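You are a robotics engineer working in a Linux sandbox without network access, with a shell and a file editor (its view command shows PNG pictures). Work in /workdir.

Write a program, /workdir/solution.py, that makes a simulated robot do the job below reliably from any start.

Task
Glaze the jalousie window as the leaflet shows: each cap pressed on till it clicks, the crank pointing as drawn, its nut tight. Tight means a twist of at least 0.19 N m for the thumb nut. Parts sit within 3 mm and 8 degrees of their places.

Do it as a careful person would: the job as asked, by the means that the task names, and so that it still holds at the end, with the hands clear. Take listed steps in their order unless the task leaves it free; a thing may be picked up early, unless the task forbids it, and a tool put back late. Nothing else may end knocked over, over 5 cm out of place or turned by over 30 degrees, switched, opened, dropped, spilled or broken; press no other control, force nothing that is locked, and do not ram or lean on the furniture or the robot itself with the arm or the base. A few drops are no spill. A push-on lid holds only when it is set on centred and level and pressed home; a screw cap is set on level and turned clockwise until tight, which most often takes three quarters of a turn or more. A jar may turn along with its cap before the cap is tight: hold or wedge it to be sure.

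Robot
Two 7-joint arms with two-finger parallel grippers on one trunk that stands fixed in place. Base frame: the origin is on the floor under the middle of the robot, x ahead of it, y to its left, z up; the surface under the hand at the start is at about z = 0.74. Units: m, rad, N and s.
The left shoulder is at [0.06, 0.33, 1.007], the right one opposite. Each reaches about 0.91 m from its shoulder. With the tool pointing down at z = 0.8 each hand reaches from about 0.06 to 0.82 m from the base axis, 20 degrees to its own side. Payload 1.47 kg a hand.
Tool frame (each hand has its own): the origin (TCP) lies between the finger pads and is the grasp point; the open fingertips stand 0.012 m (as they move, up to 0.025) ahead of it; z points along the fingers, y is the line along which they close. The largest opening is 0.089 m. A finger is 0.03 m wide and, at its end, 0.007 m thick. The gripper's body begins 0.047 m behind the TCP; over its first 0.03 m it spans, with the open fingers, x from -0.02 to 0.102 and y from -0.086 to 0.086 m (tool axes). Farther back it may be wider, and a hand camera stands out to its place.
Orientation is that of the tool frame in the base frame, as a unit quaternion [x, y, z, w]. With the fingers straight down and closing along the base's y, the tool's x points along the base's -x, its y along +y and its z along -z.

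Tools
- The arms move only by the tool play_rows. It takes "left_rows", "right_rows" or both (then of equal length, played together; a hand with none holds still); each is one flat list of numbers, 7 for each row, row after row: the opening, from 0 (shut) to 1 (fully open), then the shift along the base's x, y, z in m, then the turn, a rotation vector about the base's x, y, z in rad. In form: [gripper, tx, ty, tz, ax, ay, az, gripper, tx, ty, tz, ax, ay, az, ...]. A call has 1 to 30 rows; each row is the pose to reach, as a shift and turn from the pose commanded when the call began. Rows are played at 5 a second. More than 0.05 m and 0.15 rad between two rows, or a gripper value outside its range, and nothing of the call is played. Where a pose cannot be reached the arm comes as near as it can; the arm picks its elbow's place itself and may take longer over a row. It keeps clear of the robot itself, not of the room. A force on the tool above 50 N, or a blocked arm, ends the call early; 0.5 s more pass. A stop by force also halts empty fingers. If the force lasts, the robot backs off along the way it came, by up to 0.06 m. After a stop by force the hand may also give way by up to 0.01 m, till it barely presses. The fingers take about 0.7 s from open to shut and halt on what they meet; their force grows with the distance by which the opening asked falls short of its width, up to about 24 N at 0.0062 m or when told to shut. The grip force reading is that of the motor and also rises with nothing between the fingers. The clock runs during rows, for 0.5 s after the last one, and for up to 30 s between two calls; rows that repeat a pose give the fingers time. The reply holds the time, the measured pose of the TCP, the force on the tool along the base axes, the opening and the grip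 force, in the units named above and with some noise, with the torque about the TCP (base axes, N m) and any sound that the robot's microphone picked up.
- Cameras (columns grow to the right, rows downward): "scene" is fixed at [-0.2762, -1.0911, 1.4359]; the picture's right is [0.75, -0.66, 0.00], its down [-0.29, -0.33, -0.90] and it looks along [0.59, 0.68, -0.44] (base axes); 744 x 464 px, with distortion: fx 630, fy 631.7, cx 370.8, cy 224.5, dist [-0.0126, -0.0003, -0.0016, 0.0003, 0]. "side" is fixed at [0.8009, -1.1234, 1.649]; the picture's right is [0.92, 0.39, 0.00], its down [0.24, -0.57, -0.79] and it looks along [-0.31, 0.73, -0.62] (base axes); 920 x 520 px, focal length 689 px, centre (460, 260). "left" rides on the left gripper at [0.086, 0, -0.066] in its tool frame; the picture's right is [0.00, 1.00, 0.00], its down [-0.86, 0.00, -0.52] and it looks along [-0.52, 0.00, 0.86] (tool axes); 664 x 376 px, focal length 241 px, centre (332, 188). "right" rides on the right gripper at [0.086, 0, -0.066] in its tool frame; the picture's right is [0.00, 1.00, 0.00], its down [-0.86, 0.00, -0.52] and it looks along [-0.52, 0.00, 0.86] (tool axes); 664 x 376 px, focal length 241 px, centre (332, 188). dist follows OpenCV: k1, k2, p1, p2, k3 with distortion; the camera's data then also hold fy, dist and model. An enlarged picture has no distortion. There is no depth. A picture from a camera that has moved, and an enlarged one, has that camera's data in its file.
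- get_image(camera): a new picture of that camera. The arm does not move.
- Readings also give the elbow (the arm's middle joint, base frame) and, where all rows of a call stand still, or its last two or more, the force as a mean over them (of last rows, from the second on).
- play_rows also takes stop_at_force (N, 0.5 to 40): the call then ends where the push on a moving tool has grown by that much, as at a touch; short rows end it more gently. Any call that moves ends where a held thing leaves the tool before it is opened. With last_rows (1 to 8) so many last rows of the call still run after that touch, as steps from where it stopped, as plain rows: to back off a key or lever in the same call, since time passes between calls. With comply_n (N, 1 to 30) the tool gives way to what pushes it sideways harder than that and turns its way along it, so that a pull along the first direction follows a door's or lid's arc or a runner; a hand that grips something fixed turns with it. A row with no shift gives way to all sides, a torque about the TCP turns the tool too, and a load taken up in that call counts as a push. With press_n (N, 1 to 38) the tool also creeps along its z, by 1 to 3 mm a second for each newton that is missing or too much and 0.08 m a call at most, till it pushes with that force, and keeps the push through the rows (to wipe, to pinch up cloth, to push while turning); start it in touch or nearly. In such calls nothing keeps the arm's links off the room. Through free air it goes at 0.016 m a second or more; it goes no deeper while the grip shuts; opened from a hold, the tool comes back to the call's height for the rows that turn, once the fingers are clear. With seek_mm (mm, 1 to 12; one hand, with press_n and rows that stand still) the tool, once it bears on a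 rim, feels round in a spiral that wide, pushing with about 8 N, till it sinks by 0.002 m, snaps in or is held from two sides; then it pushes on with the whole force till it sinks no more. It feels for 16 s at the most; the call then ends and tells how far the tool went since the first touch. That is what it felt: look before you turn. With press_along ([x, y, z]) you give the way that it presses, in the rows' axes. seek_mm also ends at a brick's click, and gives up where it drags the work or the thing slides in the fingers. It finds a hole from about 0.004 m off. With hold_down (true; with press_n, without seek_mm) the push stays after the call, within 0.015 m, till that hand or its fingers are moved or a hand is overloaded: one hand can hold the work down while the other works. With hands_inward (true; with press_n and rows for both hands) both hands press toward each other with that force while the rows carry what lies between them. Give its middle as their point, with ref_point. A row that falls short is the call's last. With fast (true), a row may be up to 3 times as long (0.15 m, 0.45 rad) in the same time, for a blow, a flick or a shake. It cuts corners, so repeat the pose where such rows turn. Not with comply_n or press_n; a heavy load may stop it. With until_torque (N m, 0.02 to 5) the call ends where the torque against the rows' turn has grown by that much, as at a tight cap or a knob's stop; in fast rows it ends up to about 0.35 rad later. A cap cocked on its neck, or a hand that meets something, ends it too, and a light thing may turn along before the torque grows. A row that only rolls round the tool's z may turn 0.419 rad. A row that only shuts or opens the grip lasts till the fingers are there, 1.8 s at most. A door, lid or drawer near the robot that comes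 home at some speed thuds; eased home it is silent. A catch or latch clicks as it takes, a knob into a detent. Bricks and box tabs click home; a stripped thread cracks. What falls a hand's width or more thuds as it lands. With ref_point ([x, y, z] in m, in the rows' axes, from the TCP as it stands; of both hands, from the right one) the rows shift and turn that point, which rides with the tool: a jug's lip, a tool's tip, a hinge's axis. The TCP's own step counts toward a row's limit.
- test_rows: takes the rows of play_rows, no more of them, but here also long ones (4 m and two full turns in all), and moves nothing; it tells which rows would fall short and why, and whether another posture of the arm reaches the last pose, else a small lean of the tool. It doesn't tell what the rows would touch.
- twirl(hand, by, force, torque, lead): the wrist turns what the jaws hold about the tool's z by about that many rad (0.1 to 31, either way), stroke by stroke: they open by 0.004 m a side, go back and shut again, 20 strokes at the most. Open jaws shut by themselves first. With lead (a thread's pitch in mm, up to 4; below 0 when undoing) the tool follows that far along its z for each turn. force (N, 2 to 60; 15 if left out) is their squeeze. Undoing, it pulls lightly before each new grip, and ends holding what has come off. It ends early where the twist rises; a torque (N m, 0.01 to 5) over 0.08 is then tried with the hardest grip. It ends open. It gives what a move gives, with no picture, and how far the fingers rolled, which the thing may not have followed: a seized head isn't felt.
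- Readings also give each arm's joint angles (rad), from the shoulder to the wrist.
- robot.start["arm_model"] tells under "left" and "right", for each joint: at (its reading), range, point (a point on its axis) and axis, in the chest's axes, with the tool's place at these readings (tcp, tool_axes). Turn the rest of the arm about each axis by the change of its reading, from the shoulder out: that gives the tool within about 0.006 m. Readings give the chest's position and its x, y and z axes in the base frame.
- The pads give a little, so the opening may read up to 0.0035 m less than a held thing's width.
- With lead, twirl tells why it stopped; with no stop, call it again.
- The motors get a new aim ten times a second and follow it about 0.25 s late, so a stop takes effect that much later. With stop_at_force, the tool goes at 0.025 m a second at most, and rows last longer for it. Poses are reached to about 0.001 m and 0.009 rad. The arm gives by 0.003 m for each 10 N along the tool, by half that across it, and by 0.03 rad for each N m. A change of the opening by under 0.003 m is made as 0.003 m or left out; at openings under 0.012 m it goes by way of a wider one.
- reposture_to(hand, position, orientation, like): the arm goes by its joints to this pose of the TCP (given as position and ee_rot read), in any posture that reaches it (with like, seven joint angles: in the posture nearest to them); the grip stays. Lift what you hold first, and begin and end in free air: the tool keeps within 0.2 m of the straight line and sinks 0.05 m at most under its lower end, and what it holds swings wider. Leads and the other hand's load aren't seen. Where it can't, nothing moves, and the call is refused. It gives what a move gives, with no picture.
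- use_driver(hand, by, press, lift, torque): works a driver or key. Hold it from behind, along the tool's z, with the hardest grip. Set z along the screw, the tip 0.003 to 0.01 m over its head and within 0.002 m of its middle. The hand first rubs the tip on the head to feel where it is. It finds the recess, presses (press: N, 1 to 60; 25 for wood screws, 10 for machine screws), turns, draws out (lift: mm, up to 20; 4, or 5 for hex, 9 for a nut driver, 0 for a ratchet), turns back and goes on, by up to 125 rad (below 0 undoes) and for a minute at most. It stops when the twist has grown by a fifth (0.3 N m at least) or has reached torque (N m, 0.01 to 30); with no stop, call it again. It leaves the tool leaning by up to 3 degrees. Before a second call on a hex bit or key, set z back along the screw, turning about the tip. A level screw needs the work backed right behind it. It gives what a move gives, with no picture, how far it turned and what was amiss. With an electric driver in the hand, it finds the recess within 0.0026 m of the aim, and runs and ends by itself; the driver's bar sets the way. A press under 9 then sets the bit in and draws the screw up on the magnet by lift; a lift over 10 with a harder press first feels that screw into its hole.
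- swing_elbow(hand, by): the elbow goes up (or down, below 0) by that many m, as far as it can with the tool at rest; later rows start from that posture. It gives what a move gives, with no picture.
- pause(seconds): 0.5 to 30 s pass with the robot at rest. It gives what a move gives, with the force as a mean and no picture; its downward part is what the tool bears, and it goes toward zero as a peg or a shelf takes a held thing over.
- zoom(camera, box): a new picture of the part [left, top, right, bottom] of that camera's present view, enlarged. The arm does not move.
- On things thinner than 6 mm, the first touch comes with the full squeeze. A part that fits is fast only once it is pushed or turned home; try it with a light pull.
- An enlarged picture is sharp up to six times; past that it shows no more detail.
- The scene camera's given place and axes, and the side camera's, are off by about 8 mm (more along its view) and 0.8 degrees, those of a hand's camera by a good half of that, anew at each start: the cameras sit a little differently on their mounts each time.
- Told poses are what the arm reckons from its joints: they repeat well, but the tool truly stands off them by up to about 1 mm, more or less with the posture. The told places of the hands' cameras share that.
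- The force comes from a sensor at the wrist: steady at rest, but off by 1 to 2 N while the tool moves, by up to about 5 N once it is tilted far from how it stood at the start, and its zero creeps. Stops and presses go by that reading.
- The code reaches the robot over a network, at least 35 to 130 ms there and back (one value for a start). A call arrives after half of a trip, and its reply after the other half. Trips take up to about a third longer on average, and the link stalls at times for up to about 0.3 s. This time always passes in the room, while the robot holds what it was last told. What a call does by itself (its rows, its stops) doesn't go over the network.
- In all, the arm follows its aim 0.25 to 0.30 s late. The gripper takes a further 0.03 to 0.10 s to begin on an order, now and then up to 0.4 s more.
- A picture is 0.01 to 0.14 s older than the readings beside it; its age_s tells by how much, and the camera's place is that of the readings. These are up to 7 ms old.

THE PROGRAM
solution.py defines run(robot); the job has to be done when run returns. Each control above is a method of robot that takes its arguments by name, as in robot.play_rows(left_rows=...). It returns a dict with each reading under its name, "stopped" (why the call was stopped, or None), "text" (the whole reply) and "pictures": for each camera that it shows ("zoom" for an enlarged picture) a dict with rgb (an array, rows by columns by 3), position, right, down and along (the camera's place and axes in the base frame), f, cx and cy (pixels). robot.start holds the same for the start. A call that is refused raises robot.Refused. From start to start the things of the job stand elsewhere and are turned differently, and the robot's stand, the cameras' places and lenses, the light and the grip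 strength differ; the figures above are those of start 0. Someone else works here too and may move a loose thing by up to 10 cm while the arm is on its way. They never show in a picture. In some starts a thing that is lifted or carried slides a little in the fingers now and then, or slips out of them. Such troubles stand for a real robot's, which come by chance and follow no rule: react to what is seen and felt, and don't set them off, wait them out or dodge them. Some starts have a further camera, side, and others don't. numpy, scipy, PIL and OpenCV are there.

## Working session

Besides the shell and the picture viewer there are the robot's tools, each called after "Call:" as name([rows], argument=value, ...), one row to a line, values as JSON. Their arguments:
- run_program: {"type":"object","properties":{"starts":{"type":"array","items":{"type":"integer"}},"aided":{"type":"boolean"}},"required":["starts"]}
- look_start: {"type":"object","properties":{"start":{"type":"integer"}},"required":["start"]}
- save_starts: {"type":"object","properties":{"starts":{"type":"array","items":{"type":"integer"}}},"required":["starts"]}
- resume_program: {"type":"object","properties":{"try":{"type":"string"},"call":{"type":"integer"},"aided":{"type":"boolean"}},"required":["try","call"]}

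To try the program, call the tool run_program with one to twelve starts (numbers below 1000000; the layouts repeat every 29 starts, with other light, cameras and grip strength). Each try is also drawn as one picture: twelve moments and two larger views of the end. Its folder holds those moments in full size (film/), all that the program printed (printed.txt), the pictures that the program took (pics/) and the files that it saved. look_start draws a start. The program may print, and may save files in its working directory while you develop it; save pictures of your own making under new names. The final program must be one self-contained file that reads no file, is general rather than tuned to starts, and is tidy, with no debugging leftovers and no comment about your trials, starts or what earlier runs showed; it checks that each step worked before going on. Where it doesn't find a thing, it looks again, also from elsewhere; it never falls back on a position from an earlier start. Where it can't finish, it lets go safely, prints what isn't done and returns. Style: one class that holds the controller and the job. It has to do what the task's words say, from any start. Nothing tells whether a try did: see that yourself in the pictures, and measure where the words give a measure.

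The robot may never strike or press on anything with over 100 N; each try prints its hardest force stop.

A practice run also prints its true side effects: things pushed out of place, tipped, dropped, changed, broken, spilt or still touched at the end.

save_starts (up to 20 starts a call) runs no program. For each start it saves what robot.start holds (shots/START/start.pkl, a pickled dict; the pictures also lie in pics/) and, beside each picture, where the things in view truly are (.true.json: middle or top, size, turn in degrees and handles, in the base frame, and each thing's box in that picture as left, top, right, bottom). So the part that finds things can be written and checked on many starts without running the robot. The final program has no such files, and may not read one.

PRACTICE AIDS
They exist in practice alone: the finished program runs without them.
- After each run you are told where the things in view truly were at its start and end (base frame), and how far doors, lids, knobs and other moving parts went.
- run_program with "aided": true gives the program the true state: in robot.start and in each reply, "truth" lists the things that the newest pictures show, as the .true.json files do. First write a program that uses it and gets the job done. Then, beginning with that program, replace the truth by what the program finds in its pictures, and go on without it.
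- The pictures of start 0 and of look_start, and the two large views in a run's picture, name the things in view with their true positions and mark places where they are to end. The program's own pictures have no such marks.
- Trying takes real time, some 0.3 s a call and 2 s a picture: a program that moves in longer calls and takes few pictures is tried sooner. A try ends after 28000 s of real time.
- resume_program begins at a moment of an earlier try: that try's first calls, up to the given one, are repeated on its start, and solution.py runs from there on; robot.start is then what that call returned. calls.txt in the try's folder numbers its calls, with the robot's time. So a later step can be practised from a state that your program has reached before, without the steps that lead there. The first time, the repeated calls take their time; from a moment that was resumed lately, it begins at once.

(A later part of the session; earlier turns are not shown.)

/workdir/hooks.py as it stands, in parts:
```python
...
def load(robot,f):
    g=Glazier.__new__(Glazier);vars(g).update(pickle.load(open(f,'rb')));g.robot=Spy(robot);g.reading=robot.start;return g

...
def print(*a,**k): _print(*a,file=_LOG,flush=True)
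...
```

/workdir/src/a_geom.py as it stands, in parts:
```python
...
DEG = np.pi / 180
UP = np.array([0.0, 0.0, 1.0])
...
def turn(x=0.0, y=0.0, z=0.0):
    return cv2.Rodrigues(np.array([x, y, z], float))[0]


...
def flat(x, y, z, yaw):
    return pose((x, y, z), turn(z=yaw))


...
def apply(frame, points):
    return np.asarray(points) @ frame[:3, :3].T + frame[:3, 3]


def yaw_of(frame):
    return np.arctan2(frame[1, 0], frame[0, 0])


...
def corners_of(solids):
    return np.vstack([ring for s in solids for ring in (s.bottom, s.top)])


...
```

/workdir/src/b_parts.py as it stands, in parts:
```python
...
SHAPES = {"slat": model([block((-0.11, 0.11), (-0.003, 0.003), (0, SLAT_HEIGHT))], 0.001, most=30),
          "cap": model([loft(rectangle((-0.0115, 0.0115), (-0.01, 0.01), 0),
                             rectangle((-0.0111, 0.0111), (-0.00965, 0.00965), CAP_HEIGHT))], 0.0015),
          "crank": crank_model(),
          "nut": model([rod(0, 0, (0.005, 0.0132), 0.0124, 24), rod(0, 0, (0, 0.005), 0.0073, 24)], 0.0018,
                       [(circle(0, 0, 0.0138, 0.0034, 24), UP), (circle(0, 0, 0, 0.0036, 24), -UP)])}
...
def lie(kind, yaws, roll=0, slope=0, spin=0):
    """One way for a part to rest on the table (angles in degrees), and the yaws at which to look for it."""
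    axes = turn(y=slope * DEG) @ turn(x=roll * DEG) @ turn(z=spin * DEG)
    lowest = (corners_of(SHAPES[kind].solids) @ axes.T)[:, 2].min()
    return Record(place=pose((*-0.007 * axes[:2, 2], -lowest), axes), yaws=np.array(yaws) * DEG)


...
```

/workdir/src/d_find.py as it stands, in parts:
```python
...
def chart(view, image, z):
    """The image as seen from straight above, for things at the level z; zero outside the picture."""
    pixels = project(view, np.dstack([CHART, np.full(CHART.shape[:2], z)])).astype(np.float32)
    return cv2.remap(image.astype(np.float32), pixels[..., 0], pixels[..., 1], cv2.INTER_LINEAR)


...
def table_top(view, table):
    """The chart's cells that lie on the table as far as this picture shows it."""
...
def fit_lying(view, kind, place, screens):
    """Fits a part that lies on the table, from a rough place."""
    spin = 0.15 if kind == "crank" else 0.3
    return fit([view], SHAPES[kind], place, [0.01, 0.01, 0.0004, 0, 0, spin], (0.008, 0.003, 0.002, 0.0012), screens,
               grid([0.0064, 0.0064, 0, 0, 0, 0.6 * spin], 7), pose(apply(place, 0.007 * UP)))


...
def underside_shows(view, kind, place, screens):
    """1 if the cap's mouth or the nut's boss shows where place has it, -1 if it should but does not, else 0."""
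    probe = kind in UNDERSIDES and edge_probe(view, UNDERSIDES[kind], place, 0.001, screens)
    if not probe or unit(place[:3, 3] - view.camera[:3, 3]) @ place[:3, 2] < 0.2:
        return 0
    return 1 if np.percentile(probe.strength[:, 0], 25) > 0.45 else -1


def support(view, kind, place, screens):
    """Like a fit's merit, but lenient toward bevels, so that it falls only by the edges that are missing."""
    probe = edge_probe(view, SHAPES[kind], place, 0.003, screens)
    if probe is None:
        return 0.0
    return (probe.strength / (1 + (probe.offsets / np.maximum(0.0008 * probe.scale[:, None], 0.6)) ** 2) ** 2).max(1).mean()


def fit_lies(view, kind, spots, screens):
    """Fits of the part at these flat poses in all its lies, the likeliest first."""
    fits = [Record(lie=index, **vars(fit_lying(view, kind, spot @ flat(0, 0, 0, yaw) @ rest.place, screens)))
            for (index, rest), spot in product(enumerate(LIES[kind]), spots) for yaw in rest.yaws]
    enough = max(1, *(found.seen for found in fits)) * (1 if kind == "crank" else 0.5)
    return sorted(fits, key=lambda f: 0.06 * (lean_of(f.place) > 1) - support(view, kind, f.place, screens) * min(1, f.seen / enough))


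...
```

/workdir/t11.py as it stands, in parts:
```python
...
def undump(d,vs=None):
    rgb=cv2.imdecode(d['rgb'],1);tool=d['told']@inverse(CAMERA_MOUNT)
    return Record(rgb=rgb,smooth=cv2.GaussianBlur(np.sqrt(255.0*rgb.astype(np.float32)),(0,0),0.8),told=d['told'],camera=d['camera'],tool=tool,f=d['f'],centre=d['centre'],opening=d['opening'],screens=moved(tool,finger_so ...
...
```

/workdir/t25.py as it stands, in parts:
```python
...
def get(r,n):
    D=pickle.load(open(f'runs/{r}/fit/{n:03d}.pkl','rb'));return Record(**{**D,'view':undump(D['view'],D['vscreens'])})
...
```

View /workdir/v/a.png

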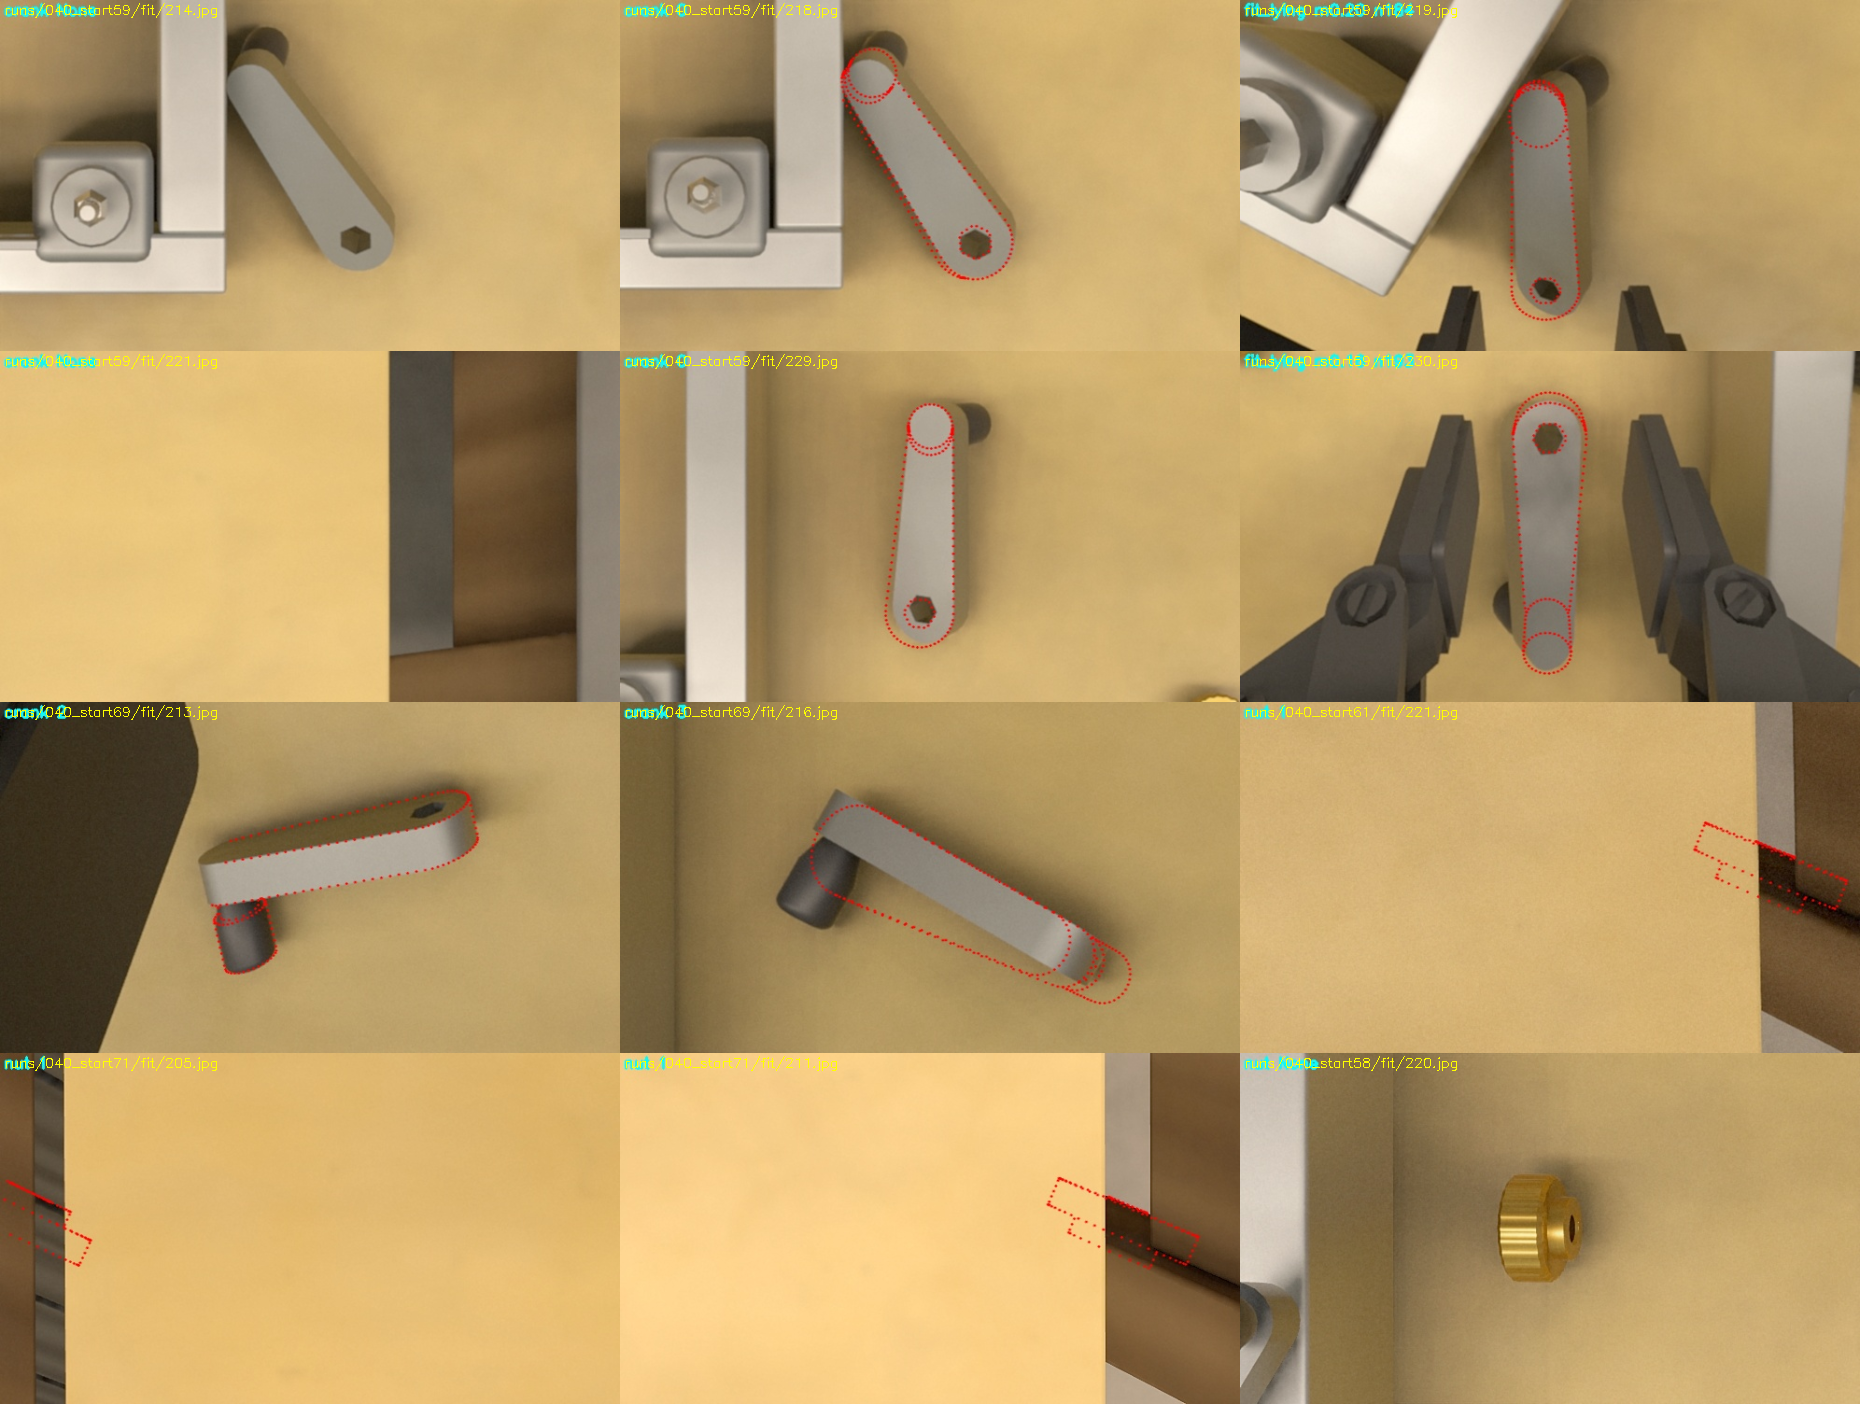

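```bash
cd /workdir; ls runs/040_start59 | head -30; cat runs/040_start59/printed.txt | tail -5; cat src/c_fit.py; cat t11.py | head -30; cat t25.py | head -20; python3 -c "import mujoco" 
```

```text
calls.txt
clearing_the_frame.pkl
far_cap_1.pkl
far_cap_2.pkl
far_cap_3.pkl
far_cap_4.pkl
film
film.png
fit
log.txt
near_cap_1.pkl
near_cap_2.pkl
near_cap_3.pkl
near_cap_4.pkl
pics
printed.txt
slat_1.pkl
slat_2.pkl
slat_3.pkl
slat_4.pkl
solution.py
the_crank.pkl
real 820


# ---------------------------------------------------------------- pictures and edge fits

def make_view(picture, mount_error, opening=None):
    """A picture with its camera; mount_error is the calibrated correction of the camera's place."""
    told = pose(picture["position"],
                Rotation.from_matrix(np.c_[picture["right"], picture["down"], picture["along"]]).as_matrix())
    rgb = np.asarray(picture["rgb"])
    tool = told @ inverse(CAMERA_MOUNT)
    return Record(rgb=rgb, smooth=cv2.GaussianBlur(np.sqrt(255.0 * rgb.astype(np.float32)), (0, 0), 0.8),
                  told=told, camera=told @ twist(mount_error), tool=tool, f=picture["f"],
                  centre=np.array([picture["cx"], picture["cy"]]) - 0.5, opening=opening,
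                  screens=[] if opening is None else moved(tool, finger_solids(opening, 0.003)))


def project(view, points, camera=None):
    local = apply(inverse(view.camera if camera is None else camera), points)
    return local[..., :2] / np.maximum(local[..., 2:], 1e-3) * view.f + view.centre


def on_level(view, pixels, z):
    """Where the rays through these pixels meet the level z."""
    slopes = (np.asarray(pixels, float) - view.centre) / view.f
    rays = np.concatenate([slopes, np.ones_like(slopes[..., :1])], -1) @ view.camera[:3, :3].T
    return view.camera[:3, 3] + rays * (z - view.camera[2, 3]) / np.minimum(rays[..., 2:], -1e-3)


def in_picture(view, pixels, margin=4):
    return ((pixels > margin) & (pixels < np.array(view.rgb.shape[1::-1]) - 1 - margin)).all(-1)


def visible(view, shape, place, screens=()):
    """The indices of the edge samples that show in the picture."""
    eye = apply(inverse(place), view.camera[:3, 3])
    sight = unit(eye - shape.points)
    left, right = (sight * shape.left).sum(1), (sight * shape.right).sum(1)
    seen = (left * right < 0) | (shape.crease & (np.minimum(left, right) > 0))
    index = np.flatnonzero(seen & in_picture(view, project(view, apply(place, shape.points))))
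    index = index[~blocked(shape.points[index], eye, shape.solids)]
    return index[~blocked(apply(place, shape.points[index]), view.camera[:3, 3], [*view.screens, *screens])]


def edge_probe(view, shape, place, reach, screens=()):
    """Scans across each visible edge, reach metres to both sides, and keeps the contrast along the scan."""
    index = visible(view, shape, place, screens)
    if len(index) < 3:
        return None
    points = apply(place, shape.points[index])
    pixels = project(view, points)
    along = unit(project(view, points + 1e-4 * shape.tangents[index] @ place[:3, :3].T) - pixels)
    across = np.c_[-along[:, 1], along[:, 0]]
    scale = view.f / apply(inverse(view.camera), points)[:, 2]
    half = int(2 * np.clip(reach * np.median(scale), 2.5, 60)) + 2
    steps = np.arange(-half, half + 1) / 2
    colours = 0
    for side in (-2, -1, 0, 1, 2):
        at = (pixels[:, None] + across[:, None] * steps[:, None] + side * along[:, None]).astype(np.float32)
        colours = colours + cv2.remap(view.smooth, at[..., 0], at[..., 1], cv2.INTER_LINEAR,
                                      borderMode=cv2.BORDER_REPLICATE) / 5
    contrast = np.linalg.norm(colours[:, 2:] - colours[:, :-2], axis=2)
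    before, here, after = contrast[:, :-2], contrast[:, 1:-1], contrast[:, 2:]
    floor = max(1.5, 2.5 * np.percentile(contrast, 25))
    strength = np.where((here >= before) & (here > after), np.clip(here - floor, 0, None), 0)
    offsets = steps[2:-2] + 0.25 * np.clip((after - before) / np.maximum(2 * here - before - after, 1e-6), -1, 1)
    best = np.argsort(-strength, axis=1)[:, :6]
    strength = np.take_along_axis(strength, best, 1)
    return Record(view=view, index=index, points=shape.points[index], pixels=pixels, across=across, scale=scale,
                  offsets=np.take_along_axis(offsets, best, 1), strength=strength / (strength + 4))


def edge_shift(probe, place, camera=None):
    """How many pixels each sample lies across its edge from where it was probed."""
    return ((project(probe.view, apply(place, probe.points), camera) - probe.pixels) * probe.across).sum(1)


def solve(shifts_at, probes, values, sigmas, reach, tries=None):
    """Robust Gauss-Newton fit of values, which sigmas tie to zero, to the probed edges; starts at the best of tries."""
    offsets, strength, scale = (np.concatenate([getattr(p, name) for p in probes]) for name in ("offsets", "strength", "scale"))
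    values, sigmas = np.array(values, float), np.maximum(sigmas, 1e-6)
    base = np.concatenate(shifts_at(values))
    slopes = np.array([np.concatenate(shifts_at(values + 1e-5 * e)) - base for e in np.eye(len(values))]).T / 1e-5

    def match(step, tolerance):
        spread = np.maximum(tolerance * scale, 0.6)
        miss = (base + slopes @ step)[:, None] - offsets
        merit = strength / (1 + (miss / spread[:, None]) ** 2) ** 2
        return miss[np.arange(len(miss)), merit.argmax(1)], spread, merit.max(1)

    step = np.zeros(len(values))
    if tries is not None:
        reach /= 2
        step = max(tries, key=lambda t: match(t, reach / 3)[2].sum())
    for tolerance in np.repeat([reach / 3, reach / 5], 4):
        miss, spread, merit = match(step, tolerance)
        weight = 0.2 * merit / spread ** 2
        normal = slopes.T @ (slopes * weight[:, None]) + np.diag(sigmas ** -2)
        step = step - np.linalg.solve(normal, slopes.T @ (weight * miss) + (values + step) / sigmas ** 2)
    return values + step, merit.mean()


def grid(sigmas, count):
    """Tries that span the given ranges in count steps each."""
    return np.array(list(product(*[np.linspace(-s, s, count) if s else [0.0] for s in sigmas])))


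def fit(views, shape, place, sigmas, reaches, screens=(), tries=None, pivot=None):
    """Shifts and turns place about pivot till the shape's edges lie on those in the pictures.

    Returns the place, its merit (0 to 1) and the number of edge samples in sight.
    """
    pivot = place if pivot is None else pivot
    rest, values = inverse(pivot) @ place, np.zeros(6)
    for reach in reaches:
        probes = [p for p in (edge_probe(v, shape, pivot @ twist(values) @ rest, reach, screens) for v in views) if p]
        if not probes:
            return Record(place=place, merit=0.0, seen=0)
        values, merit = solve(lambda x: [edge_shift(p, pivot @ twist(x) @ rest) for p in probes],
                              probes, values, sigmas, reach, tries)
        tries = None
    return Record(place=pivot @ twist(values) @ rest, merit=merit, seen=sum(len(p.points) for p in probes))


def calibrate(finger_views, frame_views=(), frame=np.eye(4), mount_error=None):
    """The error of a camera's mount and the frame's place, from pictures of its own fingers and of the frame."""
    views, values = [*finger_views, *frame_views], np.zeros(12 + 6 * len(frame_views))
    sigmas = [0.005, 0.005, 0.008, 0.01, 0.01, 0.01, 0.005, 0.005, 0.0008, 0, 0, 0.02,
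              *[0.0005, 0.0005, 0.0005, 0.001, 0.001, 0.001] * len(frame_views)]
    reaches, tries = (0.008, 0.003, 0.002, 0.001), grid([0.007, 0.007, 0.016] + [0] * 9, 13)
    if mount_error is not None:
        values[:6], reaches, tries = mount_error, (0.003, 0.002, 0.0012, 0.001), None

    def arranged(x):
        """For each picture, the place of what it shows and that of the camera."""
        return ([(v.tool, v.told @ twist(x[:6])) for v in finger_views]
                + [(frame @ twist(x[6:12]), v.told @ twist(x[:6]) @ twist(slack))
                   for v, slack in zip(frame_views, x[12:].reshape(-1, 6))])

    for view in finger_views:
        view.screens = moved(view.tool, link_solids(view.opening))
    shapes = [(finger_model(v.opening), 1) for v in finger_views] + [(FRAME, 2.5)] * len(frame_views)
    for reach in reaches:
        probes = []
        for view, (shape, factor), (place, view.camera) in zip(views, shapes, arranged(values)):
            probes.append(edge_probe(view, shape, place, factor * reach))
        values, merit = solve(lambda x: [edge_shift(p, *a) for p, a in zip(probes, arranged(x)) if p],
                              [p for p in probes if p], values, sigmas, reach, tries)
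        tries = None
    return Record(mount_error=values[:6], frame=frame @ twist(values[6:12]), merit=merit)
import glob,pickle,time,sys,re
exec(''.join(open(f).read() for f in sorted(glob.glob('/workdir/src/[a-f]_*.py'))))
np.set_printoptions(precision=2,suppress=True,linewidth=200)
def undump(d,vs=None):
    rgb=cv2.imdecode(d['rgb'],1);tool=d['told']@inverse(CAMERA_MOUNT)
    return Record(rgb=rgb,smooth=cv2.GaussianBlur(np.sqrt(255.0*rgb.astype(np.float32)),(0,0),0.8),told=d['told'],camera=d['camera'],tool=tool,f=d['f'],centre=d['centre'],opening=d['opening'],screens=moved(tool,finger_solids(d['opening'],.003)) if vs is None else vs)
def crop(v,P,r=.025,n=160):
    c=project(v,P+.008*UP);s=r*v.f/apply(inverse(v.camera),P)[2]
    im=cv2.warpAffine(v.rgb,np.array([[n/2/s,0,n/2-c[0]*n/2/s],[0,n/2/s,n/2-c[1]*n/2/s]]),(n,n),flags=cv2.INTER_CUBIC)
    return (255*np.clip(im[...,::-1]/140.,0,1)**.7).astype('uint8').copy()
if __name__=='__main__':
    ims=[]
    for d,ns in (('034_start33',(28,29,30,161,169,172)),('034_start35',(26,57,185)),('034_start37',(23,29,30,34,65,90,261,272)),('034_start40',(27,34,49,58)),('034_start43',(21,31,148))):
        for n in ns:
            D=pickle.load(open(f'runs/{d}/fit/{n:03d}.pkl','rb'));v=undump(D['view']);im=crop(v,D['spots'][0][:3,3]);cv2.putText(im,f'{d[-2:]}#{n}',(2,12),0,.45,(255,0,0));ims.append(im)
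    for t,P in (('cap0',(.5,-.5)),('cap1',(.5,-.5)),('nut0',(.6,-.52)),('nut1',(.6,-.52))):
        for i in range(4):
            v=undump(pickle.load(open(f'runs/033_start38/{t}_{i}.pkl','rb')));im=crop(v,np.array([*P,.74]));cv2.putText(im,f'{t}_{i}',(2,12),0,.45,(255,0,0));ims.append(im)
    cv2.imwrite('v/a.png',np.vstack([np.hstack(ims[i*8:i*8+8]) for i in range(5)]))
exec(open('/workdir/t11.py').read().split("if __name__")[0])
def get(r,n):
    D=pickle.load(open(f'runs/{r}/fit/{n:03d}.pkl','rb'));return Record(**{**D,'view':undump(D['view'],D['vscreens'])})
if __name__=='__main__':
  for r,n in(('036_start40',34),('036_start39',22),('036_start33',169),('036_start36',30)):
    s=get(r,n);F=fit_lies(s.view,s.kind,s.spots,s.screens);G=fit_lies(s.view,s.kind,[flat(*apply(F[0].place,0.007*UP)[:2],s.spots[0][2,3],0)],s.screens)
    print(r,n,s.spots[0][:2,3]*1e3)
    for A in F,G: print('  ',[(k,round(float(b.merit),2),b.seen,(b.place[:2,3]*1e3).round().tolist()) for k in range(len(LIES[s.kind])) for b in [max((f for f in A if f.lie==k),key=lambda f:f.merit)]],share_in_sight(s.view,s.kind,A[0]))
  for d in sorted(glob.glob('runs/03[46]_*')):
    out=[]
    for l in open(d+'/log.txt'):
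        m=re.match(r'\s+part#(\d+) (nut|crank) (lie 0 \[ *(\S+) +(\S+)|none)',l)
        if m and (m[4] or m[1]=='169'):
            s=get(d[5:],int(m[1]));P=np.array([float(m[4]),float(m[5]),752])/1e3 if m[4] else np.array([.45,-.2274,.753])
            u,v=np.round(project(s.view,P+circle(0,0,0,.0085))).astype(int).T;k=in_picture(s.view,np.c_[u,v]);u,v=u[k],v[k]
            out.append((m[2],np.median(s.view.rgb[v,u],0).astype(int).tolist(),round(float(np.median(yellowness(s.view)[v,u])),2)))
    print(d[5:],min((o for o in out if o[0]=='nut'),key=lambda o:o[2]),max((o for o in out if o[0]=='crank'),key=lambda o:o[1][0]),max((o[2] for o in out if o[0]=='crank')))
```

```bash
cd /workdir; cp -r src old/src_0620; cat > t28.py <<'E'
exec(open('/workdir/t25.py').read().split("if __name__==")[0])
C=corners_of(SHAPES['crank'].solids)
for com in ([.0315,0,.0085],[.028,0,.007]):
  print(com)
  for roll in range(0,181,10):
    best=min(((-((C-com)@(turn(y=s*DEG)@turn(x=roll*DEG)).T)[:,2].min(),s) for s in np.arange(-25,25,.25)))
    print(roll,round(best[0]*1e3,2),best[1],end=' | ')
  print()
# free fit of the pictures
for r,n in (('040_start59',214),('040_start59',218),('040_start59',229),('040_start69',213),('040_start69',216)):
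    s=get(r,n);out=[]
    for roll in range(-180,180,15):
        sl=min(((-((C-[.0315,0,.0085])@(turn(y=q*DEG)@turn(x=roll*DEG)).T)[:,2].min(),q) for q in np.arange(-25,25,.25)))[1]
        L=lie('crank',[0],roll,sl)
        for sp in s.spots:
          for yaw in(-10,0,10):
            f=fit_lying(s.view,'crank',sp@flat(0,0,0,yaw*DEG)@L.place,s.screens);out.append((round(support(s.view,'crank',f.place,s.screens),2),round(f.merit,2),roll,yaw,f.seen))
    print(r,n,sorted(out)[::-1][:5])
E
python3 t28.py
```

```text
[0.0315, 0, 0.0085]
0 8.5 0.0 | 10 10.16 0.75 | 20 11.39 1.25 | 30 12.35 1.75 | 40 12.93 2.25 | 50 13.07 2.75 | 60 12.9 3.25 | 70 12.28 3.5 | 80 11.27 3.5 | 90 9.97 3.5 | 100 11.97 0.75 | 110 13.84 -2.5 | 120 15.3 -5.75 | 130 16.21 -8.75 | 140 16.83 -11.5 | 150 16.93 -13.75 | 160 16.7 -15.5 | 170 16.36 -16.75 | 180 16.2 -17.0 | 
[0.028, 0, 0.007]
0 7.0 0.0 | 10 8.72 0.5 | 20 10.06 1.25 | 30 11.16 1.75 | 40 11.91 2.25 | 50 12.27 2.75 | 60 12.34 3.0 | 70 11.98 3.5 | 80 11.22 3.5 | 90 10.19 3.5 | 100 12.28 0.75 | 110 14.2 -2.5 | 120 15.69 -5.75 | 130 16.64 -8.75 | 140 17.26 -11.5 | 150 17.36 -13.75 | 160 17.13 -15.5 | 170 16.77 -16.75 | 180 16.61 -17.0 | 
040_start59 214 [(np.float64(0.52), np.float64(0.28), 150, 0, 188), (np.float64(0.43), np.float64(0.18), -30, 0, 188), (np.float64(0.42), np.float64(0.25), -150, 0, 140), (np.float64(0.42), np.float64(0.22), -165, 0, 124), (np.float64(0.38), np.float64(0.19), 165, 0, 180)]
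040_start59 218 [(np.float64(0.56), np.float64(0.34), 150, 0, 183), (np.float64(0.44), np.float64(0.2), -180, 0, 150), (np.float64(0.43), np.float64(0.26), -15, 0, 197), (np.float64(0.43), np.float64(0.18), -180, 10, 145), (np.float64(0.42), np.float64(0.25), -150, 0, 146)]
040_start59 229 [(np.float64(0.5), np.float64(0.28), 150, 0, 186), (np.float64(0.5), np.float64(0.28), 150, -10, 186), (np.float64(0.44), np.float64(0.3), -180, 0, 144), (np.float64(0.43), np.float64(0.24), 0, 0, 157), (np.float64(0.37), np.float64(0.18), -180, 10, 138)]
040_start69 213 [(np.float64(0.64), np.float64(0.39), 90, 0, 148), (np.float64(0.64), np.float64(0.39), 90, -10, 148), (np.float64(0.59), np.float64(0.32), -90, 0, 186), (np.float64(0.59), np.float64(0.32), -90, -10, 186), (np.float64(0.45), np.float64(0.23), 105, -10, 126)]
040_start69 216 [(np.float64(0.58), np.float64(0.36), -90, -10, 170), (np.float64(0.45), np.float64(0.29), 90, -10, 182), (np.float64(0.45), np.float64(0.24), -90, 0, 171), (np.float64(0.39), np.float64(0.34), -180, -10, 134), (np.float64(0.39), np.float64(0.27), 90, -10, 164)]
```

```bash
cd /workdir; cat > t29.py <<'E'
exec(open('/workdir/t25.py').read().split("if __name__==")[0])
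def wide(r,n):
    D=pickle.load(open(f'runs/{r}/fit/{n:03d}.pkl','rb'));return undump(D['views'][0],D['vscreens'][0])
if __name__=='__main__':
  for r,n in (('040_start58',220),('040_start58',225),('040_start58',222),('040_start61',221),('040_start71',205),('040_start71',211)):
    s=get(r,n);F=fit_lies(s.view,s.kind,s.spots,s.screens);G=fit_lies(s.view,s.kind,[flat(*apply(F[0].place,0.007*UP)[:2],s.spots[0][2,3],0)],s.screens)
    print(r,n,[(b.lie,round(float(b.merit),2),round(support(s.view,s.kind,b.place,s.screens),2),b.seen,round(yaw_of(b.place)/DEG),underside_shows(s.view,s.kind,b.place,s.screens)) for b in G[:4]])
  ims=[]
  for r,n in (('040_start61',219),('040_start71',203),('040_start71',210),('040_start58',219)):
    v=wide(r,n);top=table_top(v,.74);im=chart(v,v.rgb,.74)[...,::-1].astype('uint8').copy()
    cv2.drawContours(im,cv2.findContours(top.astype('uint8'),0,1)[0],-1,(0,0,255),1);ims.append(im[::-1,::-1])
  cv2.imwrite('v/a.png',np.vstack([np.hstack(ims[:2]),np.hstack(ims[2:])]))
E
rm -f v/a.png; python3 t29.py
```

```text
040_start58 220 [(1, 0.4, np.float64(0.63), 126, 179, -1), (1, 0.39, np.float64(0.62), 126, 180, 1), (1, 0.39, np.float64(0.62), 126, 180, 1), (0, 0.19, np.float64(0.4), 104, -2, 0)]
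040_start58 225 [(1, 0.4, np.float64(0.63), 126, 179, -1), (1, 0.4, np.float64(0.63), 126, 180, 1), (1, 0.4, np.float64(0.63), 126, 180, 1), (2, 0.2, np.float64(0.4), 134, 1, -1)]
040_start58 222 [(1, 0.36, np.float64(0.67), 117, 178, 0), (1, 0.36, np.float64(0.67), 117, 178, 0), (1, 0.35, np.float64(0.66), 115, -178, 0), (1, 0.31, np.float64(0.53), 127, -1, -1)]
040_start61 221 [(1, 0.22, np.float64(0.34), 124, 68, 0), (1, 0.25, np.float64(0.34), 127, -113, 0), (1, 0.2, np.float64(0.29), 76, 67, 0), (2, 0.12, np.float64(0.22), 126, 1, -1)]
040_start71 205 [(1, 0.23, np.float64(0.27), 85, -116, 0), (1, 0.21, np.float64(0.26), 88, 64, 0), (0, 0.1, np.float64(0.18), 96, -4, 0), (1, 0.12, np.float64(0.21), 91, -160, -1)]
040_start71 211 [(1, 0.23, np.float64(0.34), 124, 68, 0), (1, 0.28, np.float64(0.31), 126, -113, 0), (1, 0.16, np.float64(0.25), 126, 64, 0), (0, 0.1, np.float64(0.15), 112, 1, 0)]
```

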